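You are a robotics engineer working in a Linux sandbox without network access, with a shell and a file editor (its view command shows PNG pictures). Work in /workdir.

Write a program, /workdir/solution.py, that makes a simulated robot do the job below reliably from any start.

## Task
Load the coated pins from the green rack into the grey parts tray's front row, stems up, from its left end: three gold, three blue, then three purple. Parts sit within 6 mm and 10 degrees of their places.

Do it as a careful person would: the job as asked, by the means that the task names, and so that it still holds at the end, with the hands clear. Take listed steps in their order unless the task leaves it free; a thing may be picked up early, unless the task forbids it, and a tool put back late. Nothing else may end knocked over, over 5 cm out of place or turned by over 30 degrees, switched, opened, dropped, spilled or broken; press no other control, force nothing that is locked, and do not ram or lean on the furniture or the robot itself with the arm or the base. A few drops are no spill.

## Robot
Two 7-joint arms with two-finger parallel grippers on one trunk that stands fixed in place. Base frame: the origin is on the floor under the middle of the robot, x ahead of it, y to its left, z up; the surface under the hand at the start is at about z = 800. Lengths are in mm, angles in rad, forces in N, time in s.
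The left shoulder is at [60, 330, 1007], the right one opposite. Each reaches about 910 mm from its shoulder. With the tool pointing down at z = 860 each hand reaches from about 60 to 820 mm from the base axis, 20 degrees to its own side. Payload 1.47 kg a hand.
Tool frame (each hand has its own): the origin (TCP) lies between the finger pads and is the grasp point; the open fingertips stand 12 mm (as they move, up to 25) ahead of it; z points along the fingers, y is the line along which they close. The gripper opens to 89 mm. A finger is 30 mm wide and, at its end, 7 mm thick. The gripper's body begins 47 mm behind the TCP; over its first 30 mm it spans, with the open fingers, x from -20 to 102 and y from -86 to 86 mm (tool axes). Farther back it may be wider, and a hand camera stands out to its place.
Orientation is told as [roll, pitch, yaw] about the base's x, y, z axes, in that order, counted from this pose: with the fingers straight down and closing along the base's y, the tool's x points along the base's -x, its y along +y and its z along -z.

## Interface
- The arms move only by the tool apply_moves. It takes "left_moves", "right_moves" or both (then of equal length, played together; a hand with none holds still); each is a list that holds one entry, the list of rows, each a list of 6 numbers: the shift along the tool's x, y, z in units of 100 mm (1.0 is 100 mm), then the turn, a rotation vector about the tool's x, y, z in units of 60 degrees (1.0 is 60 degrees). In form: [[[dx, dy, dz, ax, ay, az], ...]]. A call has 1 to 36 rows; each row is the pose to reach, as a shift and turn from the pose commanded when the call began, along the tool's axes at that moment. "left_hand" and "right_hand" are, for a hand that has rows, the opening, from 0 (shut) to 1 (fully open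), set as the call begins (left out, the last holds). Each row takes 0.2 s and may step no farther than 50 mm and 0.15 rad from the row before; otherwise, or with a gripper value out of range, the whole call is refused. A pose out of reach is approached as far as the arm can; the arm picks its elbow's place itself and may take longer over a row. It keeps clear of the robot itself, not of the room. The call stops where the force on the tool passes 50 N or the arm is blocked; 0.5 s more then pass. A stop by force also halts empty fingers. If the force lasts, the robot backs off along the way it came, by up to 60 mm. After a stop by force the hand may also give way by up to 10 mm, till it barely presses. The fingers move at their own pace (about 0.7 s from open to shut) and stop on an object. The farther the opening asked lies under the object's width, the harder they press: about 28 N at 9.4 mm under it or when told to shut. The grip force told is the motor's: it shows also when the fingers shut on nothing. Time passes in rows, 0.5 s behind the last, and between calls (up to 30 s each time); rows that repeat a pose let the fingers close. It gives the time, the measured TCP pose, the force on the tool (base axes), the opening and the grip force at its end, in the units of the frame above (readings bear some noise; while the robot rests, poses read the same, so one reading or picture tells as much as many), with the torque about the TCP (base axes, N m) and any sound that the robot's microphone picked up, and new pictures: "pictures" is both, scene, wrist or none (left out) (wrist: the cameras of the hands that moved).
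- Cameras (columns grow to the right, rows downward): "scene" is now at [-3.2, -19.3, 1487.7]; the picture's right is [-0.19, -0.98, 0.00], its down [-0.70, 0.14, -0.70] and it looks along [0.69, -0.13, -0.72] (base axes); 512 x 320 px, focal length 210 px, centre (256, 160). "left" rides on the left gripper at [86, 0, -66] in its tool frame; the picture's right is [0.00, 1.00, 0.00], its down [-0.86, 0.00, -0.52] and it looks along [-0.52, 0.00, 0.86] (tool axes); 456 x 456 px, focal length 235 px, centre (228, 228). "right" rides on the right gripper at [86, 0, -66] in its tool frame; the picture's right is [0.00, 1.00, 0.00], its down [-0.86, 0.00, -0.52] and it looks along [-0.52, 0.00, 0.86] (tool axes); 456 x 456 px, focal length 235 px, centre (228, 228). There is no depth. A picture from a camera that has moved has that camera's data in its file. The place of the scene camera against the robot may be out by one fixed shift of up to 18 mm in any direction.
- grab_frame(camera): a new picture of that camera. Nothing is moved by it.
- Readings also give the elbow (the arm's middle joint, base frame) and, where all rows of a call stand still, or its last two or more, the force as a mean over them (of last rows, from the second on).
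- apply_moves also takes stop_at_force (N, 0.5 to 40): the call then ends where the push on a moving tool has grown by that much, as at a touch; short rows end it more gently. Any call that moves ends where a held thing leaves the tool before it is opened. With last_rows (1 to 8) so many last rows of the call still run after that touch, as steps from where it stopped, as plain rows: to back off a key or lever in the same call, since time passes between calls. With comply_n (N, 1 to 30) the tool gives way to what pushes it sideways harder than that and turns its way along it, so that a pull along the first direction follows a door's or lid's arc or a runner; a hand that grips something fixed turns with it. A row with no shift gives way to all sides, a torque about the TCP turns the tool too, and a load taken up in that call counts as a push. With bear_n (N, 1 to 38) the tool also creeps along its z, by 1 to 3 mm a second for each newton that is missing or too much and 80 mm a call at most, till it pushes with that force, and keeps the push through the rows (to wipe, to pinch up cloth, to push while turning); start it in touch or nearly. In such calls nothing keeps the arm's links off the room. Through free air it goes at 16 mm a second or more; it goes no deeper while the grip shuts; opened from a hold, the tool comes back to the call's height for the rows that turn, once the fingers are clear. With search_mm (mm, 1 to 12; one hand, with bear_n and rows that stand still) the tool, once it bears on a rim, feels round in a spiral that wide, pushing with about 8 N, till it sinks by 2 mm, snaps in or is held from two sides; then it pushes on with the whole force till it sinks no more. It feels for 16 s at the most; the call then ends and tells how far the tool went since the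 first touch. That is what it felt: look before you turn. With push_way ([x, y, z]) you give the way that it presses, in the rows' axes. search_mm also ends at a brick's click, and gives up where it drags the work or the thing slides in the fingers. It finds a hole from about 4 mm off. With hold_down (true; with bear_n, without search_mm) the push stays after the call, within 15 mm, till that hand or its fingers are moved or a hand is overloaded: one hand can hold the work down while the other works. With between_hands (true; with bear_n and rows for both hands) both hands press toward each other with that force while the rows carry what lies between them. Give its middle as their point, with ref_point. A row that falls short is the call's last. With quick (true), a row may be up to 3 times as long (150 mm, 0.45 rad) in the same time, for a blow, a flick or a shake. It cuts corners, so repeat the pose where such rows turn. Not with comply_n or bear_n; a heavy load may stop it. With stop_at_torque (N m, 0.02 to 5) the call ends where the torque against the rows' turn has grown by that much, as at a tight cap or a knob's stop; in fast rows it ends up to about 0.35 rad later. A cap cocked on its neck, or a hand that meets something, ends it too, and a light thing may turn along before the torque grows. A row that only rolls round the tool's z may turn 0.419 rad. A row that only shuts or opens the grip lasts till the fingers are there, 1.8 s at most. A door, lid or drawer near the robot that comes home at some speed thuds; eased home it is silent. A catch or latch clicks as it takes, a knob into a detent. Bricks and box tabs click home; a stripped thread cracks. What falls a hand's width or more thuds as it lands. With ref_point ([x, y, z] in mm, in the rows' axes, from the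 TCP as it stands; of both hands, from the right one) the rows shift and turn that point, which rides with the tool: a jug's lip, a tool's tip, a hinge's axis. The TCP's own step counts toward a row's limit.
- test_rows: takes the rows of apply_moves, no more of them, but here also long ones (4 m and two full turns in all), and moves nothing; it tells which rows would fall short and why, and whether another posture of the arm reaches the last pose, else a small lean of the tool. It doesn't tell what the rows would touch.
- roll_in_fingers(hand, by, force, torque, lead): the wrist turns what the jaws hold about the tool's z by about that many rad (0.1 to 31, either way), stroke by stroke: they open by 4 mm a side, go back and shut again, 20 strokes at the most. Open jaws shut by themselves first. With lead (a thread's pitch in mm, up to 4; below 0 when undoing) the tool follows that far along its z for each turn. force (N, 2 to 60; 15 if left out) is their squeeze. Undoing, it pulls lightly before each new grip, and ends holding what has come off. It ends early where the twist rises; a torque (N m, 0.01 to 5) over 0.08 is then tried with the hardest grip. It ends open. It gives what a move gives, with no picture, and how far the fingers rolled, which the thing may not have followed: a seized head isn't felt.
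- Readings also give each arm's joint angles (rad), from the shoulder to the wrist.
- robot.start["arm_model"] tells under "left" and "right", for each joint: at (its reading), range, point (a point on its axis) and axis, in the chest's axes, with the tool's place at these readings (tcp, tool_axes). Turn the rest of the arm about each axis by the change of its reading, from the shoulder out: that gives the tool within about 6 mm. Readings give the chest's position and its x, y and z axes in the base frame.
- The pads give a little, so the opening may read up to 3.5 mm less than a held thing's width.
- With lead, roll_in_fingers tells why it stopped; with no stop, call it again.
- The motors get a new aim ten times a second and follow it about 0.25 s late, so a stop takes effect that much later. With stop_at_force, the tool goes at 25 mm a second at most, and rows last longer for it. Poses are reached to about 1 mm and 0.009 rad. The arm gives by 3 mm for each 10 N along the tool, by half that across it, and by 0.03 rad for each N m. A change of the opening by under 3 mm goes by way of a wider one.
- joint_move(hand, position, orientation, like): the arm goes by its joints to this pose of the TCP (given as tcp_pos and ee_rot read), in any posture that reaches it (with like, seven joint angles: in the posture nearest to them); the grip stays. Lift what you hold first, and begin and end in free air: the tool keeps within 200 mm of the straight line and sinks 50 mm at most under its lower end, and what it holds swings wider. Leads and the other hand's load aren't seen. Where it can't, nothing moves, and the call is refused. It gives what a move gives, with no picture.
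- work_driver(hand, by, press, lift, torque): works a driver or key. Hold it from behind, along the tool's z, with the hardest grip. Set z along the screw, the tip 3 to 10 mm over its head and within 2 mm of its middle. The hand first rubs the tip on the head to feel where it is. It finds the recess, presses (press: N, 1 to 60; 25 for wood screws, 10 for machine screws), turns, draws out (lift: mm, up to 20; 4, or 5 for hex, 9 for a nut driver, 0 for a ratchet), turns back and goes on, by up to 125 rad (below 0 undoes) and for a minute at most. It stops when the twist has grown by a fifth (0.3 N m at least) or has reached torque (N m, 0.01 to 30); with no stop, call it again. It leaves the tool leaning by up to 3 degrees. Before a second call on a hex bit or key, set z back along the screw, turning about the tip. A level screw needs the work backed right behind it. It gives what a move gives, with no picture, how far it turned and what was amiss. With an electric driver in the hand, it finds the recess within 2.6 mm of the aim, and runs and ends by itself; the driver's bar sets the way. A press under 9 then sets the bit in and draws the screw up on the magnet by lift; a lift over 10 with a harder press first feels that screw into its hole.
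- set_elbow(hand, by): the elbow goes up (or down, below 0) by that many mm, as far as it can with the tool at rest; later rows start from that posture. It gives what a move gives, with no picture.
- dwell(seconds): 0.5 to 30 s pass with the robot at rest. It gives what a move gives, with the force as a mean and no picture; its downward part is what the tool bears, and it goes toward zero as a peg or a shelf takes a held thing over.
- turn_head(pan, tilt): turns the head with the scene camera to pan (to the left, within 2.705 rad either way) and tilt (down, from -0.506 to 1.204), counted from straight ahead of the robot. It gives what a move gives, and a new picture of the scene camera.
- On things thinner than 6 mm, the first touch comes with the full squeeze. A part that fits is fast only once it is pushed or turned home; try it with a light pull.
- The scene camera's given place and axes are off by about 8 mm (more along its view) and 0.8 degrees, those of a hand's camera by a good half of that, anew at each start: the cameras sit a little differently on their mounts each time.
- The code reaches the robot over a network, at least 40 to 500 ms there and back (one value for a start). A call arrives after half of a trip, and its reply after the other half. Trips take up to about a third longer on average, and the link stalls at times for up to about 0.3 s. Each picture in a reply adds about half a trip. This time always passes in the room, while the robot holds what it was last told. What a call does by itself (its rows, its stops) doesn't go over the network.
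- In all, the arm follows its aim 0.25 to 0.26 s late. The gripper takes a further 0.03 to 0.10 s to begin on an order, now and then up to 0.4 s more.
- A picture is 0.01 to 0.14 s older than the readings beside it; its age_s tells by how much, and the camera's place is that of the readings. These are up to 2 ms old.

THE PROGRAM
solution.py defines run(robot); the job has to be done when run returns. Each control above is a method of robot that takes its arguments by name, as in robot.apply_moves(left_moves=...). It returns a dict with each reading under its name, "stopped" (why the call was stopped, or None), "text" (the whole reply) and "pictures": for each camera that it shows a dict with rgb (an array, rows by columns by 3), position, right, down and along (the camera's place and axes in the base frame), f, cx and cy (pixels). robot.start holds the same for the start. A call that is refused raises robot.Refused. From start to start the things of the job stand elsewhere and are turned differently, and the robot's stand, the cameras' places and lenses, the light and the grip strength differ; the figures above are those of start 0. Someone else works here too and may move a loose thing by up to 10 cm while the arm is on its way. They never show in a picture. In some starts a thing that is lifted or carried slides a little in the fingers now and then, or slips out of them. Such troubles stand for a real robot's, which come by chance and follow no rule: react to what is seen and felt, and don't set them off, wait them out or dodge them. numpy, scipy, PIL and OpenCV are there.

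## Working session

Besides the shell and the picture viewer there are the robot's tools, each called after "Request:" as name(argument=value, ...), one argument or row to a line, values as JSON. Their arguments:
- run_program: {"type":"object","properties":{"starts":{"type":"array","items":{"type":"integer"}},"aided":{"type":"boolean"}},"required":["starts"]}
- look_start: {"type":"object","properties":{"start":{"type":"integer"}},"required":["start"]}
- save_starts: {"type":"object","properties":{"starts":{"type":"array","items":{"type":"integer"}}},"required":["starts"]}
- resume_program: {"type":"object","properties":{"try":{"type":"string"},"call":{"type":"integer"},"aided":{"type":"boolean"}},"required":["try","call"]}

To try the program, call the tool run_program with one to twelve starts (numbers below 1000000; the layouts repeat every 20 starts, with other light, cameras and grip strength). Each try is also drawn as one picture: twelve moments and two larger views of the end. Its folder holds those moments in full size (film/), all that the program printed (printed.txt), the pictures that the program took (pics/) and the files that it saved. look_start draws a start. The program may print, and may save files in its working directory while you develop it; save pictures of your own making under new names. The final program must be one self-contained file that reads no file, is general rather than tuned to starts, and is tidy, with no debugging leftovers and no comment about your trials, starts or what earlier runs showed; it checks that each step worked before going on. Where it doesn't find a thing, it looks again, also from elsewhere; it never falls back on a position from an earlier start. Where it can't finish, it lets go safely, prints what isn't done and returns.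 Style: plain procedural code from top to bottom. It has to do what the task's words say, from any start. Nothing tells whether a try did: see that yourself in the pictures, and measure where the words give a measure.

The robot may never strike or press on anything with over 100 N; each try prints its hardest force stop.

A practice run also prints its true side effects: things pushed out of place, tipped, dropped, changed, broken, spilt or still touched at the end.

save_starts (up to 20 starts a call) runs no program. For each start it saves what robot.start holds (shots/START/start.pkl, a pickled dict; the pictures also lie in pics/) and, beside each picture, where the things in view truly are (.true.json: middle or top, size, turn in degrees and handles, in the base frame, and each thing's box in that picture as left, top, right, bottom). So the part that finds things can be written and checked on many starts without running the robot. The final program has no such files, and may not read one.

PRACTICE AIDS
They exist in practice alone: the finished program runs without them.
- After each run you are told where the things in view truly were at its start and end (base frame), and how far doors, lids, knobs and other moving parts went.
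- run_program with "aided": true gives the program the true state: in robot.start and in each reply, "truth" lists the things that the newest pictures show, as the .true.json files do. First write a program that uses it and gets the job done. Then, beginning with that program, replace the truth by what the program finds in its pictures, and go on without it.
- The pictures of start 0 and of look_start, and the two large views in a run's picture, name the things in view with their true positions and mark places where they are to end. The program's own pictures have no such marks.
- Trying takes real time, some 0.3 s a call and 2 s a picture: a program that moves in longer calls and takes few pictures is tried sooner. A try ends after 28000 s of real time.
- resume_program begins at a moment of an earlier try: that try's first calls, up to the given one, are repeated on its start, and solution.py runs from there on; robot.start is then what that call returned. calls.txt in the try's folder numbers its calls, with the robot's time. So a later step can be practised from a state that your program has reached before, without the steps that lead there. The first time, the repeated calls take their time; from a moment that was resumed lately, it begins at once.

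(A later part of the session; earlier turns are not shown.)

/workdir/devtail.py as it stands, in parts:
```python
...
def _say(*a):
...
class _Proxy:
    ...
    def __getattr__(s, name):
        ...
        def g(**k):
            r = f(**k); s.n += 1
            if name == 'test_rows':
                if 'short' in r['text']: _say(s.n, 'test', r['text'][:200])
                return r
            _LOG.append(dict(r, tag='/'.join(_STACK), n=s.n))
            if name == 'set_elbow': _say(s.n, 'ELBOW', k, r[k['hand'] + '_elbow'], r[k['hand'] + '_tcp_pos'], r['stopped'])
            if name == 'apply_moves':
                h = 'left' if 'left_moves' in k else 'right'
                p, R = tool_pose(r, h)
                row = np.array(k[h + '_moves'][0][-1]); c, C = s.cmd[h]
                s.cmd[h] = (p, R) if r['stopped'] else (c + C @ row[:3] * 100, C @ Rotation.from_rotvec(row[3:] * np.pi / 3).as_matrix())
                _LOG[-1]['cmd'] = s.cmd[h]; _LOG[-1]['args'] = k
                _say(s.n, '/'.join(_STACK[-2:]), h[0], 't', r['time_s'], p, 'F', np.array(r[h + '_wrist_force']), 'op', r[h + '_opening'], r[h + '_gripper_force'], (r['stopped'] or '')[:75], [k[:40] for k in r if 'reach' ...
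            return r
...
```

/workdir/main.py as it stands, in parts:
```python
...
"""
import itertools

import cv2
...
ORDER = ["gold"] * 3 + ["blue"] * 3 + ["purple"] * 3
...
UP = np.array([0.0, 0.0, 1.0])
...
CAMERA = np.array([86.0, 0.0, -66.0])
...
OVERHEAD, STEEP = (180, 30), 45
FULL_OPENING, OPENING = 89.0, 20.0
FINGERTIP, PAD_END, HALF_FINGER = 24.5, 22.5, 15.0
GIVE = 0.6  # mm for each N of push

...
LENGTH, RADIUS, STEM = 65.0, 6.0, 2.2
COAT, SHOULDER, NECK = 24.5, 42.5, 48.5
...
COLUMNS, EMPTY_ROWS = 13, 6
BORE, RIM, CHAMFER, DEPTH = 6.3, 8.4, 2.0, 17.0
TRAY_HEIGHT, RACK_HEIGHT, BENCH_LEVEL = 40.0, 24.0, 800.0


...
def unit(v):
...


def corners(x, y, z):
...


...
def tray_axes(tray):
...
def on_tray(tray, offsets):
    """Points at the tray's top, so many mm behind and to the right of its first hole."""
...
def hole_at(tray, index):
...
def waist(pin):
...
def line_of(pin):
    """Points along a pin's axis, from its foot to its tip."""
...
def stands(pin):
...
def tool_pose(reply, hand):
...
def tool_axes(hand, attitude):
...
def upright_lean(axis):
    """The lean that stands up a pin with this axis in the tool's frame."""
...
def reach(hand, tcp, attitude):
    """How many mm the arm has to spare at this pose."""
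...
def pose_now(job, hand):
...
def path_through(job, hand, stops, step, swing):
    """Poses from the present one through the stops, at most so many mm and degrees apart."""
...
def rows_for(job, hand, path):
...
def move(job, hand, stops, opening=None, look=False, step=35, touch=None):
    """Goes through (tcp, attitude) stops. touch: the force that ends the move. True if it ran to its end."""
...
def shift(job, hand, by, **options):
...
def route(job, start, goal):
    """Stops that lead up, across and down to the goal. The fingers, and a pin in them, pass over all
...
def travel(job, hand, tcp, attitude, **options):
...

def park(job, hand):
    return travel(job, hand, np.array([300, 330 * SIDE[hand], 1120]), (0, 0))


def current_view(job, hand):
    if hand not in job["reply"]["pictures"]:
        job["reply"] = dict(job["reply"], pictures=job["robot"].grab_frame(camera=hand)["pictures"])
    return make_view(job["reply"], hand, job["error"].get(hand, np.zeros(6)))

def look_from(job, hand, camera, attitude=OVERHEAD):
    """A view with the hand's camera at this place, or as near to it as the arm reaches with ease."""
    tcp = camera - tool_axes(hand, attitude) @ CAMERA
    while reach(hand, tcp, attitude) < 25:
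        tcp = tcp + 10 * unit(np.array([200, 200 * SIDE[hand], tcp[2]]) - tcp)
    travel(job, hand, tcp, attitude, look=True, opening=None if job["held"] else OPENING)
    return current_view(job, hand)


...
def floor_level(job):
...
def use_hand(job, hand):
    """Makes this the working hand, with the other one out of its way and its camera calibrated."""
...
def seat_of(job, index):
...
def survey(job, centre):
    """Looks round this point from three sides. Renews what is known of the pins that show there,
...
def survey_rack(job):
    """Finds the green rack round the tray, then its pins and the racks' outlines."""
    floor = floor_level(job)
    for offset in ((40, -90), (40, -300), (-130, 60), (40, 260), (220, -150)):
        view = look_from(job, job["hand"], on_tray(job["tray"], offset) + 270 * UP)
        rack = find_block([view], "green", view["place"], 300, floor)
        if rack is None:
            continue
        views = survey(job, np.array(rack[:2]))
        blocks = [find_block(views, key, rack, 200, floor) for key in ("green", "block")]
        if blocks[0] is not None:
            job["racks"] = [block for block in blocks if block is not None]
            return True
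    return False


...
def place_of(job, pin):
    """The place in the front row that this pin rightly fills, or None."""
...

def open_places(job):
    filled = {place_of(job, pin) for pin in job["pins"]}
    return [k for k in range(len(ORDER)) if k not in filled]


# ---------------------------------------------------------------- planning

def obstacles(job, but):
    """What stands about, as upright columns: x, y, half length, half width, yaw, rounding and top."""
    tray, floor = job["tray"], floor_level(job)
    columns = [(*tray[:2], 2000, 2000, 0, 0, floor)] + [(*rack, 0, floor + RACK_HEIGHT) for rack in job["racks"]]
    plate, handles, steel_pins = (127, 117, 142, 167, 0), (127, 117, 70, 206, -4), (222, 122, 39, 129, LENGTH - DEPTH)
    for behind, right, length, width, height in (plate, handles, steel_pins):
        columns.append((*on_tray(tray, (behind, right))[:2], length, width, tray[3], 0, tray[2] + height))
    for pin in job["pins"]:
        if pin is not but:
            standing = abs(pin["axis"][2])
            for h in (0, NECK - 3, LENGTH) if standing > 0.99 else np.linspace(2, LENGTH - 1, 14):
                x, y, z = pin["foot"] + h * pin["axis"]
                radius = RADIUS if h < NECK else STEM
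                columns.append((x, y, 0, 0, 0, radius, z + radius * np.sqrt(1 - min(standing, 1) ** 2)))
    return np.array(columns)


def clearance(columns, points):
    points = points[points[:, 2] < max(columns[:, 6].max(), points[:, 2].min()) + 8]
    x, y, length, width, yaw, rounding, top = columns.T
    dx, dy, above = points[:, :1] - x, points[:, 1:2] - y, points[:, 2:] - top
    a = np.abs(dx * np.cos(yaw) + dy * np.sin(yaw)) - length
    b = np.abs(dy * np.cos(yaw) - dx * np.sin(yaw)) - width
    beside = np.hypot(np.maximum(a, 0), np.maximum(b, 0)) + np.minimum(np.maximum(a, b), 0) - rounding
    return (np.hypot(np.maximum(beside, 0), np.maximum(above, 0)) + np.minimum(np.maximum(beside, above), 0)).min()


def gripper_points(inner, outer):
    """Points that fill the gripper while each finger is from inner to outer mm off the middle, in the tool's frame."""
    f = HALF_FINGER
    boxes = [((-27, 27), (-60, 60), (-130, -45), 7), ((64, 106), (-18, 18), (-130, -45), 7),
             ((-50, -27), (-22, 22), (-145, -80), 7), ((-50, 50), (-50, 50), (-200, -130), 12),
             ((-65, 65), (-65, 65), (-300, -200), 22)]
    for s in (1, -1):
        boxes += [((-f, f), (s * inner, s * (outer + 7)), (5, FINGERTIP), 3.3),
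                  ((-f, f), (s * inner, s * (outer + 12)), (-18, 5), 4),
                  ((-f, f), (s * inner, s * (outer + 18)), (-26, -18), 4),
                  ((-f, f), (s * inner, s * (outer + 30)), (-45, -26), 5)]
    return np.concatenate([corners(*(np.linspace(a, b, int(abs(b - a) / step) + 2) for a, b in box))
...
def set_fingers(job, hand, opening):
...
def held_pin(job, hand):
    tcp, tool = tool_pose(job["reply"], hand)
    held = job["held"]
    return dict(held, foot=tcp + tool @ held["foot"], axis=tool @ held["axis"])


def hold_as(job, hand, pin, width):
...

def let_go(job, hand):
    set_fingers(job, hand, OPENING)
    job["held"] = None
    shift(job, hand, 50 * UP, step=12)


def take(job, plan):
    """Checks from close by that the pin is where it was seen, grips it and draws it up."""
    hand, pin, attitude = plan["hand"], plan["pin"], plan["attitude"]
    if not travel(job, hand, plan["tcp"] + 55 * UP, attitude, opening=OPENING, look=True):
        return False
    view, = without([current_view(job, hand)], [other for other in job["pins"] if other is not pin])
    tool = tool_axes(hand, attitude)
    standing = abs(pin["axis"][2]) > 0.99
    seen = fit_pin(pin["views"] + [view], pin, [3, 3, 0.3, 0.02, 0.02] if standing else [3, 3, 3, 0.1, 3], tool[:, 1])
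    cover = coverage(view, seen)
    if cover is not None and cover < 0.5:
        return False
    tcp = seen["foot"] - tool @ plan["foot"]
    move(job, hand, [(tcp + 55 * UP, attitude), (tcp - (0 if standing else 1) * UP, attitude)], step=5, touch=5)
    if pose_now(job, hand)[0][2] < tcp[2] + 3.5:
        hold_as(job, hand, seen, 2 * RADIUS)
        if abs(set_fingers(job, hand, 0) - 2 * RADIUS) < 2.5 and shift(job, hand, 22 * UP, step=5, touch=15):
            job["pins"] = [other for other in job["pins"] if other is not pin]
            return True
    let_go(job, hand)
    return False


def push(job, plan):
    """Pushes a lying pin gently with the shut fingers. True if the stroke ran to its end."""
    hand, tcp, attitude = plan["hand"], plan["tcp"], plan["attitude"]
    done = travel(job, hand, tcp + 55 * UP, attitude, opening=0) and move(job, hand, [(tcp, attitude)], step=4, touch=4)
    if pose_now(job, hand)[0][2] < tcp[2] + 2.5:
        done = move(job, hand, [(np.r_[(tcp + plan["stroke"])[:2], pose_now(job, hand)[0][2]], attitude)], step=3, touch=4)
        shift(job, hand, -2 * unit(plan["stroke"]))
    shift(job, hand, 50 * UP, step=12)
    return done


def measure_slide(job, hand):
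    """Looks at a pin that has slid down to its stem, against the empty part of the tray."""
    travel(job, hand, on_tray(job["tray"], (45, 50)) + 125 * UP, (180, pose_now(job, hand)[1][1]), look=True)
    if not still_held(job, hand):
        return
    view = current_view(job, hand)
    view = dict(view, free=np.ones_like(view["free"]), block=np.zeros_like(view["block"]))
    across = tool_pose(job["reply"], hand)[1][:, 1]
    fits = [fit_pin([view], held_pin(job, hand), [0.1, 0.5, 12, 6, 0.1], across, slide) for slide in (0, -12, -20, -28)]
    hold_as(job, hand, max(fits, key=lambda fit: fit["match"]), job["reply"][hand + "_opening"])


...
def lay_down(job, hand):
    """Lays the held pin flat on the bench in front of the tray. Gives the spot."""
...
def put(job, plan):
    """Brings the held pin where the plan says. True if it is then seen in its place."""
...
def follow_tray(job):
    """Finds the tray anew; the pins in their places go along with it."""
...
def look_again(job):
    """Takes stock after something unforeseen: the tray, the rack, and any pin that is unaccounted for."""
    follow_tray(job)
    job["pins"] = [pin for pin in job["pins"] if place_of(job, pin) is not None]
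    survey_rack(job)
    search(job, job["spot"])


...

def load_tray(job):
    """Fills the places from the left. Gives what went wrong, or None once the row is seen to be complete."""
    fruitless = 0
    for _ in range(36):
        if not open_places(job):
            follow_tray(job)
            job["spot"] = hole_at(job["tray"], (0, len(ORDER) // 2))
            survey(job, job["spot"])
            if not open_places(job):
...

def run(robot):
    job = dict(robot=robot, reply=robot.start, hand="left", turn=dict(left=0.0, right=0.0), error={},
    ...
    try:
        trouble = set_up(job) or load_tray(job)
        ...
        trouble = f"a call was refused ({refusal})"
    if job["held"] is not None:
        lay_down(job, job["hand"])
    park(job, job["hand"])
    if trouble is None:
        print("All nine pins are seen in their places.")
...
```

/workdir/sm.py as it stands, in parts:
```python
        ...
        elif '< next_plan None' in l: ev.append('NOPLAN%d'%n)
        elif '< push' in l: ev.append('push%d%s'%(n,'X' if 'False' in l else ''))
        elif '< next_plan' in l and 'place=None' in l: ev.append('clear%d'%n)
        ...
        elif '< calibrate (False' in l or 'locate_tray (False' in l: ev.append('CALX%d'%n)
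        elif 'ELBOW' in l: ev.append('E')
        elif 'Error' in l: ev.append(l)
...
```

View /workdir/m.png

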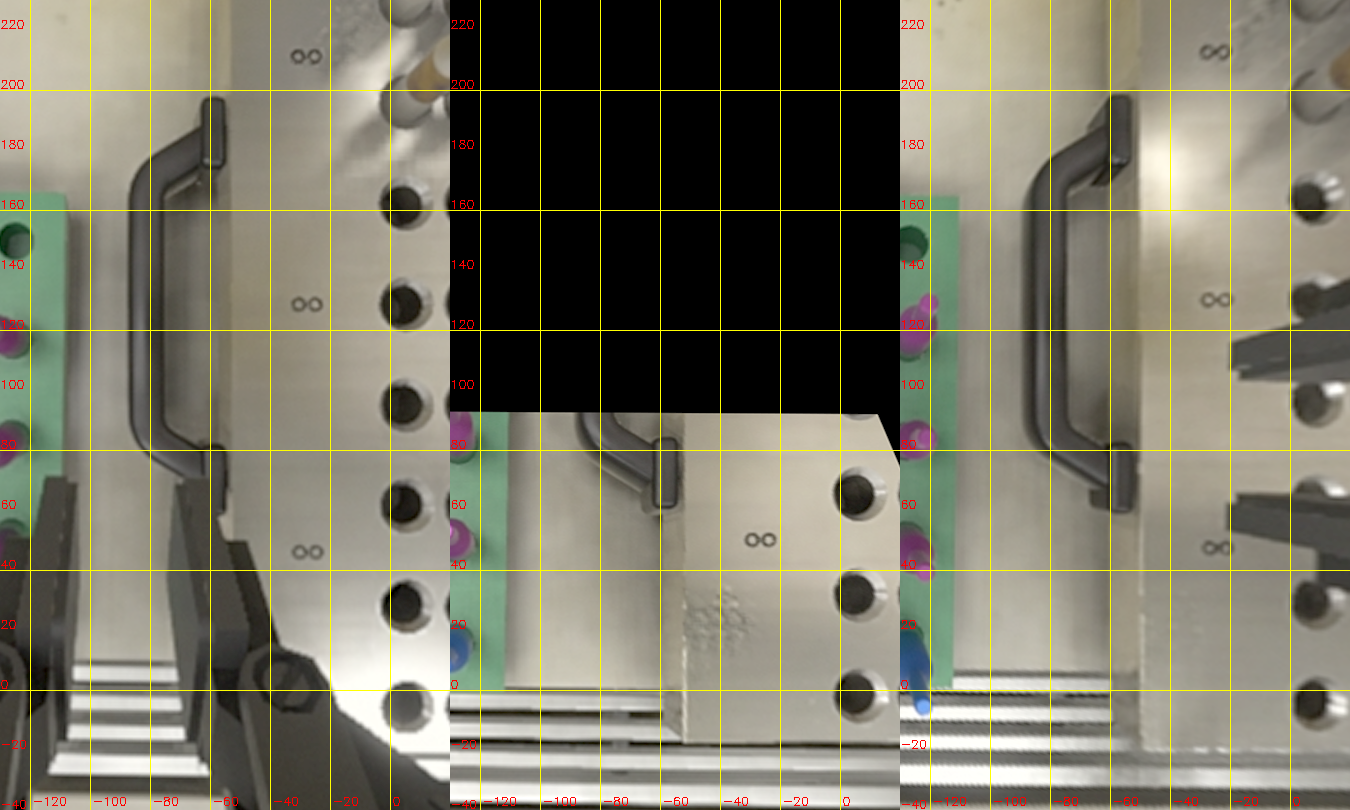

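```bash
cd /workdir && cp p1.py p1_v2.py && cp p2.py p2_v2.py && cp p3.py p3_v2.py && python3 - <<'E'
s=open('p2.py').read()
head=s[:s.index('# ---------------------------------------------------------------- planning')]
head=head.replace('''def park(job, hand):
    return travel(job, hand, np.array([300, 330 * SIDE[hand], 1120]), (0, 0))
''','''def park(job, hand):
    """Takes the hand aside. A wrist that has flipped over is brought back to its posture at the start."""
    spot, posture = [300, 330 * SIDE[hand], 1120], job["robot"].start[hand + "_joint angles"]
    travel(job, hand, np.array(spot), (0, 0))
    if np.abs(np.subtract(job["reply"][hand + "_joint angles"], posture))[4:].max() > 1.8:
        job["reply"] = job["robot"].joint_move(hand=hand, position=spot, orientation=[0, 0, 0], like=posture)
        job["turn"][hand], job["aim"][hand] = 0.0, tool_pose(job["reply"], hand)
''')
head=head.replace('''    tcp = camera - tool_axes(hand, attitude) @ CAMERA
    while''','''    if job["held"] is None and (pose_now(job, hand)[1][1] > STEEP or job["reply"][hand + "_joint angles"][5] < 0):
        park(job, hand)
    tcp = camera - tool_axes(hand, attitude) @ CAMERA
    while''')
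head=head.replace('''        views = survey(job, np.array(rack[:2]))
''','''        if job["racks"] and np.hypot(*np.subtract(rack, job["racks"][0])[:2]) > 15:
            job["pins"] = [pin for pin in job["pins"] if place_of(job, pin) is not None]
        views = survey(job, np.array(rack[:2]))
''')
plan='''# ---------------------------------------------------------------- planning
# Obstacles are upright columns: x, y, half length, half width, yaw, rounding and top.

def tray_columns(tray):
    """The tray's plate, the steel pins in its rear rows and its two handles."""
    columns = [(*on_tray(tray, TRAY_MIDDLE)[:2], *TRAY_HALF, tray[3], 0, tray[2]),
               (*on_tray(tray, (222, 122))[:2], 39, 129, tray[3], 0, tray[2] + LENGTH - DEPTH)]
    for quarter in itertools.product((1, -1), (1, -1)):
        bends = on_tray(tray, TRAY_MIDDLE + HANDLE * quarter)[:, :2]
        for a, b, drop in zip(bends, bends[1:], (4, 4, 0)):
            columns.append((*(a + b) / 2, np.linalg.norm(b - a) / 2, 0, np.arctan2(*(b - a)[::-1]), 7, tray[2] - drop))
    return columns


def loose_columns(job, but):
    """The racks, and all pins but this one."""
    columns = [(*rack, 0, floor_level(job) + RACK_HEIGHT) for rack in job["racks"]]
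    for pin in job["pins"]:
        if pin is not but:
            standing = abs(pin["axis"][2])
            for h in (0, NECK - 3, LENGTH) if standing > 0.99 else np.linspace(2, LENGTH - 1, 14):
                x, y, z = pin["foot"] + h * pin["axis"]
                radius = RADIUS if h < NECK else STEM
                columns.append((x, y, 0, 0, 0, radius, z + radius * np.sqrt(1 - min(standing, 1) ** 2)))
    return columns


def obstacles(job, but):
    bench = (*job["tray"][:2], 2000, 2000, 0, 0, floor_level(job))
    return np.array([bench] + tray_columns(job["tray"]) + loose_columns(job, but))


def clearance(columns, points, enough=5):
    """How far the points stay off the columns, told up to the distance that is enough."""
    x, y, length, width, yaw, rounding, top = np.asarray(columns).T
    dx, dy, above = points[:, :1] - x, points[:, 1:2] - y, points[:, 2:] - top
    i, k = np.nonzero((above < enough) & (dx**2 + dy**2 < (length + width + rounding + enough) ** 2))
    dx, dy, above, cos, sin = dx[i, k], dy[i, k], above[i, k], np.cos(yaw)[k], np.sin(yaw)[k]
    a, b = np.abs(dx * cos + dy * sin) - length[k], np.abs(dy * cos - dx * sin) - width[k]
    beside = np.hypot(np.maximum(a, 0), np.maximum(b, 0)) + np.minimum(np.maximum(a, b), 0) - rounding[k]
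    outside = np.hypot(np.maximum(beside, 0), np.maximum(above, 0))
    return (outside + np.minimum(np.maximum(beside, above), 0)).min(initial=enough)


@functools.lru_cache(maxsize=None)
def gripper_points(width, opening):
    """Points that fill the gripper while it shuts from this opening to this width, in the tool's frame."""
    boxes = [((-27, 27), (-60, 60), (-130, -45), 7), ((64, 106), (-18, 18), (-130, -45), 7),
             ((-50, -27), (-22, 22), (-145, -80), 7), ((-50, 50), (-50, 50), (-200, -130), 12),
             ((-65, 65), (-65, 65), (-300, -200), 22)]
    for s in (1, -1):
        boxes += [((-HALF_FINGER, HALF_FINGER), (s * width / 2, s * (opening / 2 + thick)), span, 3.5) for thick, span in FINGER]
    return np.concatenate([corners(*(np.linspace(a, b, int(abs(b - a) / step) + 2) for a, b in box))
                           for *box, step in boxes])


def pose_cost(job, hand, tcp, attitude, columns, shape):
    """How awkward this pose is, or None if the arm can't take it or the gripper would touch something."""
    tool = tool_axes(hand, attitude)
    wrist = tcp - 247 * tool[:, 2]
    bearing = np.degrees(np.arctan2(SIDE[hand] * wrist[1] - 330, wrist[0] - 60))
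    beside_tray = (wrist - job["tray"][:3]) @ tray_axes(job["tray"])[1]
    spare = min(reach(hand, tcp, attitude), reach(hand, np.r_[tcp[:2], job["tray"][2] + 125], attitude))
    if spare < 12 or not -10 < attitude[0] - bearing < 320 or not -480 < beside_tray < 300:
        return None
    points = shape @ tool.T + tcp
    points = points[points[:, 2] < columns[:, 6].max() + 5]
    if any(clearance(columns, points[::every]) < 0.2 for every in (41, 7, 1)):
        return None
    return 2 * (4 - clearance(columns, points + 4 * UP, 4)) + 0.3 * max(0, 30 - spare)


def grips(hand, pin):
    """Ways to hold a pin, with its foot and axis in the tool's frame. A fallen pin may also be taken
    with a narrower opening, or by its stem."""
    if abs(pin["axis"][2]) > 0.99:
        attitudes = itertools.product((180, 150, 210, 120, 90, 240), (0, 8, 15, 22, 30, 38))
    else:
        heading = SIDE[hand] * np.degrees(np.arctan2(-pin["axis"][1], -pin["axis"][0]))
        turns = [turn for turn in heading + np.arange(-360, 541, 180) if -75 < turn < 340]
        attitudes = itertools.product(turns, (-35, -25, -17, -10, -5, 0, 10, 20, 30, 40))
    bare_ends = [DEPTH + 2.5, 15, 11.5, 24, 28, 32] + ([] if stands(pin) else [4, -4, -12, -18, NECK + 1, NECK + 6])
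    for attitude in attitudes:
        axis = unit(tool_axes(hand, attitude).T @ pin["axis"] * [1, 0, 1])
        normal = np.array([-axis[2], 0, axis[0]])
        for bare, beyond in itertools.product(bare_ends, (8, 6.5, 5, 4, 3, 2, 1, 0, -1, -2.5, -4, -6)):
            foot = FINGERTIP * UP - beyond * np.sign(normal[2] + 0.5) * normal - (bare + HALF_FINGER * abs(axis[0])) * axis
            width, part = (2 * RADIUS, np.arange(0.5, SHOULDER)) if bare < NECK else (2 * STEM, np.arange(NECK, LENGTH))
            held = foot + np.outer(part, axis)
            hold = np.sum((np.abs(held[:, 0]) < HALF_FINGER - 1) & (held[:, 2] < PAD_END - 0.5))
            if hold >= 7:
                cost = max(0, 21 - hold) + 1.2 * np.clip(DEPTH + 2.5 - bare, 0, 10) + 15 * (bare > NECK)
                cost += 0.04 * abs(attitude[0] - 180) + 0.1 * abs(beyond)
                for extra, play in ((0, 8),) if stands(pin) else ((0, 8), (6, 4)):
                    yield dict(cost=cost + extra, hand=hand, attitude=attitude, foot=foot, axis=axis, width=width, opening=width + play)


def apart(pin, points):
    """The distance between a pin's axis and these points, as seen from above."""
    return np.linalg.norm((line_of(pin)[:, None] - points)[..., :2], axis=2).min()


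def holes_for(job, pin, place):
    """The free holes that this pin may go to, with their costs: its place and, for a fallen pin, spare
    holes from which it can be taken anew. With no place, holes out of the way."""
    if place is None:
        holes = [(0, (2, column)) for column in range(0, COLUMNS, 2)]
    else:
        spares = [(20 + 2 * row + k, (row, place + 2 + k)) for row in (0, 1) for k in (0, 1)]
        holes = [(0, (0, place))] + ([] if stands(pin) else spares)
    rooms = [(other, 2 * RADIUS + 1 if place is not None else 36 if stands(other) else CROWDED)
             for other in job["pins"] if other is not pin]
    return [(cost, hole) for cost, hole in holes if all(apart(other, hole_at(job["tray"], hole)) > room for other, room in rooms)]


def destinations(job, hand, held, holes, bench):
    """Where a pin held like this can go: (cost, hole, tcp, attitude). On the bench, it lies and has no hole."""
    foot, axis = held["foot"], held["axis"]
    lean = upright_lean(axis)
    bare = (FINGERTIP * UP - foot) @ axis - HALF_FINGER * abs(axis[0])
    if -20 < lean < 86 and bare > 11:
        for cost, hole in holes:
            for turn in (90, 270, 180, 150, 210, 120) if lean < STEEP else (180, 160, 200, 135, 225, 90):
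                attitude = (turn, lean)
                tcp = seat_of(job, hole) + max(0, DEPTH + 2 - bare) * UP - tool_axes(hand, attitude) @ foot
                extra = 0.3 * max(0, lean - 75) + 8 * (turn == 270) + setback(job, hand, attitude, seat_of(job, hole))
                yield cost + extra, hole, tcp, attitude
    attitude = (180, lean - 90) if lean > 0 else (0, lean + 90)
    if bench and -50 < attitude[1] < 70:
        tool = tool_axes(hand, attitude)
        lowest = min((gripper_points(0, OPENING) @ tool.T)[:, 2].min(), (tool @ foot)[2] - RADIUS)
        for right in (-60, 40):
            yield 50, None, np.r_[on_tray(job["tray"], (-170, right))[:2], floor_level(job) + 1 - lowest], attitude


def failures_at(job, spot):
    return [(hand, attitude) for hand, attitude, place in job["failed"] if np.linalg.norm(place - spot) < 4]


def setback(job, hand, attitude, spot):
    """The cost of trying again what has already failed at this spot."""
    return 15 * sum(h == hand and np.abs(np.subtract(a, attitude)).max() < 8 for h, a in failures_at(job, spot))


def best_destination(job, hand, held, holes, bench, columns):
    best = None
    for cost, hole, tcp, attitude in destinations(job, hand, held, holes, bench):
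        if best is None or cost < best["cost"]:
            extra = pose_cost(job, hand, tcp, attitude, columns, gripper_points(held["width"], OPENING))
            if extra is not None and (best is None or cost + extra < best["cost"]):
                best = dict(cost=cost + extra, hole=hole, tcp=tcp, attitude=attitude)
    return best


def in_reach(job, hand, poses):
    stops, start = [], pose_now(job, hand)
    for pose in poses:
        stops += route(job, start, pose)
        start = pose
    rows = rows_for(job, hand, path_through(job, hand, stops, 1000, 45))
    return "fall short" not in job["robot"].test_rows(**rows)["text"]


def can_slide(job, pin, stroke):
    """Whether a fallen pin can move like this without running into a rack or another pin."""
    swept = np.concatenate([line_of(pin) + part * stroke for part in (0.25, 0.5, 0.75, 1)])
    return clearance(loose_columns(job, pin), swept) > 0.5


def ways_out(job, pin):
    """The shortest shifts after which a pin can rise: it may reach under the tray or a handle."""
    def free(stroke):
        line = line_of(pin) + stroke
        return clearance(tray_columns(job["tray"]), line[line[:, 2] < floor_level(job) + 18], 8) > (8 if stroke.any() else 3)

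    if free(np.zeros(3)):
        return [np.zeros(3)]
    ways = [way for way in (pin["axis"], -pin["axis"]) if way[2] > -0.05]
    ways += [np.array([np.cos(angle), np.sin(angle), 0]) for angle in np.arange(12) * np.pi / 6]
    strokes = [next((length * way for length in range(5, 100, 5) if free(length * way)), None) for way in ways]
    return sorted((s for s in strokes if s is not None and can_slide(job, pin, s)), key=np.linalg.norm)[:3]


def grip_plan(job, pin, place):
    """The best hand, grip and destination for bringing this pin to this place (None: out of the way), or None."""
    columns, holes, ways = obstacles(job, pin), holes_for(job, pin, place), ways_out(job, pin)
    if not ways or (stands(pin) and not holes):
        return None
    options = [dict(grip, cost=grip["cost"] + OTHER_HAND * (hand != job["hand"])) for hand in SIDE for grip in grips(hand, pin)]
    plans = []
    for grip in sorted(options, key=lambda grip: grip["cost"]):
        if len(plans) > 12 or (plans and grip["cost"] > plans[0]["cost"] + 3):
            break
        hand, attitude, shape = grip["hand"], grip["attitude"], gripper_points(grip["width"], grip["opening"])
        tcp = pin["foot"] - tool_axes(hand, attitude) @ grip["foot"]
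        extra = pose_cost(job, hand, tcp, attitude, columns, shape)
        if extra is None:
            continue
        out = next((way for way in ways if not way.any() or stroke_is_clear(job, hand, tcp, attitude, way, columns, shape)), None)
        goal = None if out is None else best_destination(job, hand, grip, holes, not stands(pin), columns)
        if goal is not None:
            extra += setback(job, hand, attitude, waist(pin)) + goal["cost"]
            plans.append(dict(grip, cost=grip["cost"] + extra, pin=pin, place=place, tcp=tcp, out=out, goal=goal))
            plans.sort(key=lambda plan: plan["cost"])
    for plan in plans:
        if in_reach(job, plan["hand"], [(plan["tcp"], plan["attitude"]), (plan["goal"]["tcp"], plan["goal"]["attitude"])]):
            return plan
    return None


def stroke_is_clear(job, hand, tcp, attitude, stroke, columns, shape):
    return all(pose_cost(job, hand, tcp + part * stroke, attitude, columns, shape) is not None for part in (1, 0.5, 0.25, 0.75))


def presses(hand, pin):
    """Ways to set the shut fingertips on top of a lying pin: (cost, tcp, attitude)."""
    heading = SIDE[hand] * np.degrees(np.arctan2(pin["axis"][1], pin["axis"][0]))
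    turns = [90, 180, 270] + [turn for turn in heading + np.arange(-90, 451, 90) if 45 < turn < 300]
    for attitude in itertools.product(turns, (0, 15, 30)):
        tool = tool_axes(hand, attitude)
        spots = corners((-HALF_FINGER,) if attitude[1] else (0, -10, 10), (0, -3, 3), (FINGERTIP,))
        for along, spot in itertools.product((21, 12, 30, 4, 38), spots):
            cost = 0.1 * abs(along - 21) + 0.4 * abs(spot[1]) + 0.1 * abs(spot[0]) + 0.3 * attitude[1] * abs(tool[:, 1] @ pin["axis"])
            yield cost, pin["foot"] + along * pin["axis"] + RADIUS * UP - tool @ spot, attitude


def drag_plan(job, pin):
    """The best way to drag a lying pin along itself into the open or toward the robot, or None."""
    def openness(stroke):
        body = line_of(pin)[1:9] + stroke
        return np.mean([clearance(columns[1:], point[None], 30) for point in body]) - 0.1 * stroke[0]

    if line_of(pin)[:, 2].max() > floor_level(job) + 3 * RADIUS:
        return None
    columns, shape = obstacles(job, pin), gripper_points(0, 0)
    along = unit(pin["axis"] * [1, 1, 0])
    strokes = [length * (along + veer * np.cross(UP, along)) for length in (25, -25, 50, -50, 80, -80) for veer in (0, 0.06, -0.06)]
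    strokes = [s for s in strokes if can_slide(job, pin, s) and openness(s) > openness(np.zeros(3)) + 2]
    options = [(cost + OTHER_HAND * (hand != job["hand"]) + setback(job, hand, attitude, waist(pin)) + extra, hand, tcp, attitude)
               for hand in SIDE for cost, tcp, attitude in (presses(hand, pin) if strokes else ())
               for extra in [pose_cost(job, hand, tcp, attitude, columns, shape)] if extra is not None]
    for stroke in sorted(strokes, key=lambda s: -openness(s)):
        for _, hand, tcp, attitude in sorted(options, key=lambda option: option[0]):
            if (stroke_is_clear(job, hand, tcp, attitude, stroke, columns, shape)
                    and in_reach(job, hand, [(tcp, attitude), (tcp + stroke, attitude)])):
                return dict(hand=hand, pin=pin, tcp=tcp, attitude=attitude, stroke=stroke)
    return None


def plans_toward(job, place):
    """Plans (or None) that lead to filling this place, the most direct first: to bring a pin of its colour,
    strays before those in the rack; to drag one into the open; to clear away a pin that is in the way."""
    def in_row(pin):
        return place_of(job, pin) in range(place)

    pins = [pin for pin in job["pins"] if pin["colour"] == ORDER[place]]
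    if sum(stands(pin) for pin in pins) >= ORDER.count(ORDER[place]):
        pins = [pin for pin in pins if stands(pin)]
    pins = sorted((pin for pin in pins if not in_row(pin)), key=lambda pin: (in_rack(job, pin), pin["foot"][0]))
    stubborn = [len(failures_at(job, waist(pin))) >= 2 for pin in pins]
    yield from (grip_plan(job, pin, place) for pin, hard in zip(pins, stubborn) if not hard)
    yield from (drag_plan(job, pin) for pin in pins)
    for points in [line_of(pin)[2:9] for pin in pins if not stands(pin)] + [hole_at(job["tray"], (0, place))] * bool(pins):
        near = [pin for pin in job["pins"] if apart(pin, points) < CROWDED and all(pin is not own for own in pins)]
        near.sort(key=lambda pin: (in_row(pin), apart(pin, points)))
        yield from (grip_plan(job, pin, None) for pin in near if not in_row(pin) or points.ndim > 1)
    yield from (grip_plan(job, pin, place) for pin, hard in zip(pins, stubborn) if hard)


def next_plan(job):
    return next((plan for plan in plans_toward(job, open_places(job)[0]) if plan is not None), None)
'''
head=head.replace('''def open_places(job):''','''def in_rack(job, pin):
    return stands(pin) and clearance([(*job["racks"][0], 0, floor_level(job) + RACK_HEIGHT)], pin["foot"][None]) < -5


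def open_places(job):''')
open('p2.py','w').write(head+plan)

s=open('p1.py').read()
s=s.replace('import itertools\n','import functools\nimport itertools\n')
s=s.replace('''GIVE = 0.6''','''FINGER = ((7, (16.5, FINGERTIP)), (13.3, (-15.5, 16.5)), (18.5, (-21.5, -15.5)), (27, (-29.5, -21.5)), (43, (-45, -29.5)))  # thickness, z
GIVE = 0.6''')
s=s.replace('''TRAY_HEIGHT, RACK_HEIGHT, BENCH_LEVEL = 40.0, 24.0, 800.0
''','''TRAY_MIDDLE, TRAY_HALF = np.array([127.0, 116.6]), (142.0, 173.0)
HANDLE = np.array([(0, 198), (40, 198), (55, 176), (66, 173)])  # half a handle, from the tray's middle
TRAY_HEIGHT, RACK_HEIGHT, BENCH_LEVEL = 40.0, 24.0, 800.0

# Planning.
CROWDED = 50.0  # a pin this near another may be in the gripper's way
OTHER_HAND = 25  # the cost of changing hands
''')
open('p1.py','w').write(s)

s=open('p3.py').read()
s=s.replace('''def let_go(job, hand):
    set_fingers(job, hand, OPENING)''','''def let_go(job, hand, opening=OPENING):
    set_fingers(job, hand, opening)''')
s=s.replace('''attitude, opening=OPENING, look=True):
        return False
    view, =''','''attitude, opening=plan["opening"], look=True):
        return False
    view, =''')
s=s.replace('''        hold_as(job, hand, seen, 2 * RADIUS)
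        if abs(set_fingers(job, hand, 0) - 2 * RADIUS) < 2.5 and shift(job, hand, 22 * UP, step=5, touch=15):
            job["pins"] = [other for other in job["pins"] if other is not pin]
            return True
    let_go(job, hand)
''','''        hold_as(job, hand, seen, plan["width"])
        lift = [(pose_now(job, hand)[0] + plan["out"] + rise * UP, attitude) for rise in (1, 22)]
        if abs(set_fingers(job, hand, 0) - plan["width"]) < 2.5 and move(job, hand, lift, step=5, touch=15):
            job["pins"] = [other for other in job["pins"] if other is not pin]
            return True
    let_go(job, hand, plan["opening"])
''')
a=s.index('def push(job'); b=s.index('def measure_slide')
s=s[:a]+'''def drag(job, plan):
    """Presses the shut fingertips lightly on a lying pin and drags it. True if the stroke ran to its end."""
    hand, tcp, attitude = plan["hand"], plan["tcp"], plan["attitude"]
    done = False
    if travel(job, hand, tcp + 55 * UP, attitude, opening=0):
        touched = not move(job, hand, [(tcp - 4 * UP, attitude)], step=3, touch=3)
        if touched and pose_now(job, hand)[0][2] < tcp[2] + 3:
            start = np.r_[tcp[:2], pose_now(job, hand)[0][2] - 2]
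            done = move(job, hand, [(start, attitude)]) and move(job, hand, [(start + plan["stroke"], attitude)], step=4, touch=10)
        shift(job, hand, 50 * UP, step=12)
    return done


'''+s[b:]
s=s.replace('''    held = job["held"]
    goal = best_destination(job, hand, 0, held["foot"], held["axis"], obstacles(job, None), only_bench=True)
''','''    goal = best_destination(job, hand, job["held"], [], True, obstacles(job, None))
''')
s=s.replace('''    job["pins"] = [pin for pin in job["pins"] if place_of(job, pin) is not None]
    survey_rack(job)''','''    job["pins"] = [pin for pin in job["pins"] if stands(pin)]
    survey_rack(job)''')
a=s.index('def load_tray'); b=s.index('def run(robot)')
s=s[:a]+'''def carry_out(job, plan):
    """True if a pin has been brought to its place. Otherwise job["spot"] tells where to look for it."""
    job["spot"] = waist(plan["pin"])
    if plan["hand"] != job["hand"]:
        use_hand(job, plan["hand"])
    elif not (drag if "stroke" in plan else take)(job, plan):
        job["failed"].append((plan["hand"], plan["attitude"], job["spot"]))
    elif "stroke" in plan:
        job["spot"] = job["spot"] + plan["stroke"]
    else:
        return put(job, plan)
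    return False


def row_is_complete(job):
    """Looks at the whole row once more."""
    follow_tray(job)
    job["spot"] = hole_at(job["tray"], (0, len(ORDER) // 2))
    survey(job, job["spot"])
    return not open_places(job)


def load_tray(job):
    """Fills the places from the left. Gives what went wrong, or None once the row is seen to be complete."""
    fruitless = 0
    for _ in range(40):
        if job["hand"] not in job["error"]:
            return "a hand camera could not be calibrated"
        plan = next_plan(job) if open_places(job) else None
        if not open_places(job) and row_is_complete(job):
            return None
        fruitless = fruitless + 1 if plan is None else 0
        if fruitless > 2:
            return "no further pin could be found and gripped"
        if plan is None or not carry_out(job, plan):
            look_again(job)
    return "the attempts were used up"


def clear_hands(job):
    if job["held"] is not None:
        lay_down(job, job["hand"])
    park(job, job["hand"])


'''+s[b:]
s=s.replace('''    if job["held"] is not None:
        lay_down(job, job["hand"])
    park(job, job["hand"])
    if trouble is None:''','''    try:
        clear_hands(job)
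    except robot.Refused as refusal:
        print(f"The hand could not be taken aside ({refusal}).")
    if trouble is None:''')
open('p3.py','w').write(s)
s=open('devtail.py').read()
s=s.replace("'push', ","'drag', ").replace("if name == 'set_elbow':","if name == 'joint_move': _say(s.n, 'UNFLIP', r[k['hand'] + '_joint angles'], r['stopped']); s.cmd[k['hand']] = tool_pose(r, k['hand'])\n            if name == 'set_elbow':")
open('devtail.py','w').write(s)
s=open('sm.py').read()
s=s.replace("'< push' in l: ev.append('push","'< drag' in l: ev.append('drag").replace("elif 'ELBOW' in l:","elif 'UNFLIP' in l: ev.append('UNFLIP%d'%n)\n        elif 'ELBOW' in l:")
open('sm.py','w').write(s)
E
sh build.sh devtail.py
cat > t_pl.py <<'E'
import time,sys,numpy as np, main
from main import *
main.in_reach=lambda *a:True
RACK=[('gold',544,21),('gold',612,21),('gold',680,21),('blue',544,-13),('blue',578,21),('blue',646,21),('purple',578,-13),('purple',612,-13),('purple',646,-13)]
def mk(dx,dy,hand,placed,stray=None):
    tray=np.array([530.8+dx,-141.6+dy,840,np.radians(1)])
    job=dict(tray=tray,hand=hand,failed=[],racks=[(612+dx,4+dy,86,35,0),(615+dx,120+dy,38,63,0)],pins=[])
    for k,(col,x,y) in enumerate(RACK):
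        if k<placed: job['pins'].append(dict(colour=col,foot=seat_of(job,(0,k)),axis=UP))
        elif k>placed or stray is None: job['pins'].append(dict(colour=col,foot=np.array([x+dx,y+dy,808.]),axis=UP))
    if stray:
        ax=unit(np.array(stray[1],float))
        job['pins'].append(dict(colour=ORDER[placed],foot=np.array(stray[0],float)+[dx,dy,0]-32.5*ax,axis=ax))
    return job
def fmt(p):
    if p is None: return None
    return {k:(np.round(v,1).tolist() if k not in('hand','pin','goal','place') else (waist(v).round().tolist() if k=='pin' else (v['hole'],np.round(v['attitude']).tolist()) if k=='goal' else v)) for k,v in p.items() if k not in('axis',)}
LAY=[(0,0,'right'),(0,150,'left'),(50,50,'right'),(50,150,'left')]
if __name__=='__main__':
  for L in LAY:
    for k in range(9):
        job=mk(*L,k); t=time.process_time(); p=next_plan(job); print(round(time.process_time()-t,1),fmt(p))
E
python3 t_pl.py
```

```text
0.5 {'cost': 1.9, 'hand': 'right', 'attitude': [180, 0], 'foot': [0.0, 0.0, 44.0], 'width': 12.0, 'opening': 20.0, 'pin': [544.0, 21.0, 842.0], 'place': 0, 'tcp': [544.0, 21.0, 852.0], 'out': [0.0, 0.0, 0.0], 'goal': ((0, 0), [90.0, 0.0])}
0.5 {'cost': 2.6, 'hand': 'right', 'attitude': [180, 0], 'foot': [4.0, 0.0, 44.0], 'width': 12.0, 'opening': 20.0, 'pin': [612.0, 21.0, 842.0], 'place': 1, 'tcp': [608.0, 21.0, 852.0], 'out': [0.0, 0.0, 0.0], 'goal': ((0, 1), [90.0, 0.0])}
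0.5 {'cost': 7.8, 'hand': 'right', 'attitude': [180, 8], 'foot': [-0.5, 0.0, 46.2], 'width': 12.0, 'opening': 20.0, 'pin': [680.0, 21.0, 842.0], 'place': 2, 'tcp': [674.1, 21.0, 853.8], 'out': [0.0, 0.0, 0.0], 'goal': ((0, 2), [90.0, 8.0])}
0.5 {'cost': 1.4, 'hand': 'right', 'attitude': [180, 0], 'foot': [4.0, 0.0, 44.0], 'width': 12.0, 'opening': 20.0, 'pin': [544.0, -13.0, 842.0], 'place': 3, 'tcp': [540.0, -13.0, 852.0], 'out': [0.0, 0.0, 0.0], 'goal': ((0, 3), [90.0, 0.0])}
0.5 {'cost': 2.6, 'hand': 'right', 'attitude': [180, 0], 'foot': [4.0, 0.0, 44.0], 'width': 12.0, 'opening': 20.0, 'pin': [578.0, 21.0, 842.0], 'place': 4, 'tcp': [574.0, 21.0, 852.0], 'out': [0.0, 0.0, 0.0], 'goal': ((0, 4), [90.0, 0.0])}
0.5 {'cost': 4.6, 'hand': 'right', 'attitude': [180, 8], 'foot': [-0.5, 0.0, 46.2], 'width': 12.0, 'opening': 20.0, 'pin': [646.0, 21.0, 842.0], 'place': 5, 'tcp': [640.1, 21.0, 853.8], 'out': [0.0, 0.0, 0.0], 'goal': ((0, 5), [90.0, 8.0])}
0.6 {'cost': 1.4, 'hand': 'right', 'attitude': [180, 0], 'foot': [4.0, 0.0, 44.0], 'width': 12.0, 'opening': 20.0, 'pin': [578.0, -13.0, 842.0], 'place': 6, 'tcp': [574.0, -13.0, 852.0], 'out': [0.0, 0.0, 0.0], 'goal': ((0, 6), [90.0, 0.0])}
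0.5 {'cost': 1.4, 'hand': 'right', 'attitude': [180, 0], 'foot': [4.0, 0.0, 44.0], 'width': 12.0, 'opening': 20.0, 'pin': [612.0, -13.0, 842.0], 'place': 7, 'tcp': [608.0, -13.0, 852.0], 'out': [0.0, 0.0, 0.0], 'goal': ((0, 7), [90.0, 0.0])}
0.5 {'cost': 1.9, 'hand': 'right', 'attitude': [180, 0], 'foot': [6.0, 0.0, 44.0], 'width': 12.0, 'opening': 20.0, 'pin': [646.0, -13.0, 842.0], 'place': 8, 'tcp': [640.0, -13.0, 852.0], 'out': [0.0, 0.0, 0.0], 'goal': ((0, 8), [90.0, 0.0])}
0.6 {'cost': 1.9, 'hand': 'left', 'attitude': [180, 0], 'foot': [0.0, 0.0, 44.0], 'width': 12.0, 'opening': 20.0, 'pin': [544.0, 171.0, 842.0], 'place': 0, 'tcp': [544.0, 171.0, 852.0], 'out': [0.0, 0.0, 0.0], 'goal': ((0, 0), [90.0, 0.0])}
0.5 {'cost': 2.4, 'hand': 'left', 'attitude': [180, 0], 'foot': [-3.0, 0.0, 44.0], 'width': 12.0, 'opening': 20.0, 'pin': [612.0, 171.0, 842.0], 'place': 1, 'tcp': [615.0, 171.0, 852.0], 'out': [0.0, 0.0, 0.0], 'goal': ((0, 1), [90.0, 0.0])}
0.6 {'cost': 1.3, 'hand': 'left', 'attitude': [180, 0], 'foot': [-3.0, 0.0, 44.0], 'width': 12.0, 'opening': 20.0, 'pin': [680.0, 171.0, 842.0], 'place': 2, 'tcp': [683.0, 171.0, 852.0], 'out': [0.0, 0.0, 0.0], 'goal': ((0, 2), [90.0, 0.0])}
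0.5 {'cost': 1.3, 'hand': 'left', 'attitude': [180, 0], 'foot': [-3.0, 0.0, 44.0], 'width': 12.0, 'opening': 20.0, 'pin': [544.0, 137.0, 842.0], 'place': 3, 'tcp': [547.0, 137.0, 852.0], 'out': [0.0, 0.0, 0.0], 'goal': ((0, 3), [90.0, 0.0])}
0.5 {'cost': 2.4, 'hand': 'left', 'attitude': [180, 0], 'foot': [-3.0, 0.0, 44.0], 'width': 12.0, 'opening': 20.0, 'pin': [578.0, 171.0, 842.0], 'place': 4, 'tcp': [581.0, 171.0, 852.0], 'out': [0.0, 0.0, 0.0], 'goal': ((0, 4), [90.0, 0.0])}
0.5 {'cost': 2.4, 'hand': 'left', 'attitude': [180, 0], 'foot': [-3.0, 0.0, 44.0], 'width': 12.0, 'opening': 20.0, 'pin': [646.0, 171.0, 842.0], 'place': 5, 'tcp': [649.0, 171.0, 852.0], 'out': [0.0, 0.0, 0.0], 'goal': ((0, 5), [90.0, 0.0])}
0.5 {'cost': 1.3, 'hand': 'left', 'attitude': [180, 0], 'foot': [-3.0, 0.0, 44.0], 'width': 12.0, 'opening': 20.0, 'pin': [578.0, 137.0, 842.0], 'place': 6, 'tcp': [581.0, 137.0, 852.0], 'out': [0.0, 0.0, 0.0], 'goal': ((0, 6), [90.0, 0.0])}
0.5 {'cost': 2.6, 'hand': 'left', 'attitude': [180, 0], 'foot': [-3.0, 0.0, 44.0], 'width': 12.0, 'opening': 20.0, 'pin': [612.0, 137.0, 842.0], 'place': 7, 'tcp': [615.0, 137.0, 852.0], 'out': [0.0, 0.0, 0.0], 'goal': ((0, 7), [90.0, 0.0])}
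0.7 {'cost': 8.0, 'hand': 'left', 'attitude': [180, 0], 'foot': [-2.0, 0.0, 44.0], 'width': 12.0, 'opening': 20.0, 'pin': [646.0, 137.0, 842.0], 'place': 8, 'tcp': [648.0, 137.0, 852.0], 'out': [0.0, 0.0, 0.0], 'goal': ((0, 8), [90.0, 0.0])}
0.5 {'cost': 3.7, 'hand': 'right', 'attitude': [180, 0], 'foot': [6.0, 0.0, 44.0], 'width': 12.0, 'opening': 20.0, 'pin': [594.0, 71.0, 842.0], 'place': 0, 'tcp': [588.0, 71.0, 852.0], 'out': [0.0, 0.0, 0.0], 'goal': ((0, 0), [90.0, 0.0])}
0.7 {'cost': 7.4, 'hand': 'right', 'attitude': [180, 15], 'foot': [-5.1, 0.0, 47.3], 'width': 12.0, 'opening': 20.0, 'pin': [662.0, 71.0, 842.0], 'place': 1, 'tcp': [654.7, 71.0, 855.0], 'out': [0.0, 0.0, 0.0], 'goal': ((0, 1), [90.0, 15.0])}
1.3 {'cost': 16.2, 'hand': 'right', 'attitude': [180, 30], 'foot': [-14.9, 0.0, 52.3], 'width': 12.0, 'opening': 20.0, 'pin': [730.0, 71.0, 842.0], 'place': 2, 'tcp': [716.8, 71.0, 860.7], 'out': [0.0, 0.0, 0.0], 'goal': ((0, 2), [90.0, 30.0])}
0.5 {'cost': 1.4, 'hand': 'right', 'attitude': [180, 0], 'foot': [4.0, 0.0, 44.0], 'width': 12.0, 'opening': 20.0, 'pin': [594.0, 37.0, 842.0], 'place': 3, 'tcp': [590.0, 37.0, 852.0], 'out': [0.0, 0.0, 0.0], 'goal': ((0, 3), [90.0, 0.0])}
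0.5 {'cost': 4.6, 'hand': 'right', 'attitude': [180, 8], 'foot': [-0.5, 0.0, 46.2], 'width': 12.0, 'opening': 20.0, 'pin': [628.0, 71.0, 842.0], 'place': 4, 'tcp': [622.1, 71.0, 853.8], 'out': [0.0, 0.0, 0.0], 'goal': ((0, 4), [90.0, 8.0])}
1.1 {'cost': 13.7, 'hand': 'right', 'attitude': [180, 22], 'foot': [-12.2, 0.0, 46.7], 'width': 12.0, 'opening': 20.0, 'pin': [696.0, 71.0, 842.0], 'place': 5, 'tcp': [689.8, 71.0, 855.8], 'out': [0.0, 0.0, 0.0], 'goal': ((0, 5), [90.0, 22.0])}
0.5 {'cost': 4.8, 'hand': 'right', 'attitude': [180, 0], 'foot': [6.0, 0.0, 44.0], 'width': 12.0, 'opening': 20.0, 'pin': [628.0, 37.0, 842.0], 'place': 6, 'tcp': [622.0, 37.0, 852.0], 'out': [0.0, 0.0, 0.0], 'goal': ((0, 6), [90.0, 0.0])}
0.5 {'cost': 5.9, 'hand': 'right', 'attitude': [180, 8], 'foot': [-0.5, 0.0, 46.2], 'width': 12.0, 'opening': 20.0, 'pin': [662.0, 37.0, 842.0], 'place': 7, 'tcp': [656.1, 37.0, 853.8], 'out': [0.0, 0.0, 0.0], 'goal': ((0, 7), [90.0, 8.0])}
0.5 {'cost': 9.4, 'hand': 'right', 'attitude': [180, 15], 'foot': [-5.1, 0.0, 47.3], 'width': 12.0, 'opening': 20.0, 'pin': [696.0, 37.0, 842.0], 'place': 8, 'tcp': [688.7, 37.0, 855.0], 'out': [0.0, 0.0, 0.0], 'goal': ((0, 8), [90.0, 15.0])}
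0.6 {'cost': 1.9, 'hand': 'left', 'attitude': [180, 0], 'foot': [0.0, 0.0, 44.0], 'width': 12.0, 'opening': 20.0, 'pin': [594.0, 171.0, 842.0], 'place': 0, 'tcp': [594.0, 171.0, 852.0], 'out': [0.0, 0.0, 0.0], 'goal': ((0, 0), [90.0, 0.0])}
0.5 {'cost': 2.4, 'hand': 'left', 'attitude': [180, 0], 'foot': [-3.0, 0.0, 44.0], 'width': 12.0, 'opening': 20.0, 'pin': [662.0, 171.0, 842.0], 'place': 1, 'tcp': [665.0, 171.0, 852.0], 'out': [0.0, 0.0, 0.0], 'goal': ((0, 1), [90.0, 0.0])}
0.5 {'cost': 2.6, 'hand': 'left', 'attitude': [180, 8], 'foot': [-9.4, 0.0, 45.0], 'width': 12.0, 'opening': 20.0, 'pin': [730.0, 171.0, 842.0], 'place': 2, 'tcp': [733.1, 171.0, 853.8], 'out': [0.0, 0.0, 0.0], 'goal': ((0, 2), [90.0, 8.0])}
0.5 {'cost': 1.3, 'hand': 'left', 'attitude': [180, 0], 'foot': [-3.0, 0.0, 44.0], 'width': 12.0, 'opening': 20.0, 'pin': [594.0, 137.0, 842.0], 'place': 3, 'tcp': [597.0, 137.0, 852.0], 'out': [0.0, 0.0, 0.0], 'goal': ((0, 3), [90.0, 0.0])}
0.5 {'cost': 2.8, 'hand': 'left', 'attitude': [180, 0], 'foot': [-3.0, 0.0, 44.0], 'width': 12.0, 'opening': 20.0, 'pin': [628.0, 171.0, 842.0], 'place': 4, 'tcp': [631.0, 171.0, 852.0], 'out': [0.0, 0.0, 0.0], 'goal': ((0, 4), [90.0, 0.0])}
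0.6 {'cost': 6.4, 'hand': 'left', 'attitude': [180, 0], 'foot': [-3.0, 0.0, 44.0], 'width': 12.0, 'opening': 20.0, 'pin': [696.0, 171.0, 842.0], 'place': 5, 'tcp': [699.0, 171.0, 852.0], 'out': [0.0, 0.0, 0.0], 'goal': ((0, 5), [90.0, 0.0])}
1.3 {'cost': 3.5, 'hand': 'left', 'attitude': [180, 8], 'foot': [-9.4, 0.0, 45.0], 'width': 12.0, 'opening': 20.0, 'pin': [628.0, 137.0, 842.0], 'place': 6, 'tcp': [631.1, 137.0, 853.8], 'out': [0.0, 0.0, 0.0], 'goal': ((0, 6), [90.0, 8.0])}
1.5 {'cost': 4.4, 'hand': 'left', 'attitude': [180, 15], 'foot': [-13.8, 0.0, 45.0], 'width': 12.0, 'opening': 20.0, 'pin': [662.0, 137.0, 842.0], 'place': 7, 'tcp': [663.7, 137.0, 855.0], 'out': [0.0, 0.0, 0.0], 'goal': ((0, 7), [90.0, 15.0])}
2.6 {'cost': 6.3, 'hand': 'left', 'attitude': [180, 15], 'foot': [-13.8, 0.0, 45.0], 'width': 12.0, 'opening': 20.0, 'pin': [696.0, 137.0, 842.0], 'place': 8, 'tcp': [697.7, 137.0, 855.0], 'out': [0.0, 0.0, 0.0], 'goal': ((0, 8), [90.0, 15.0])}
```

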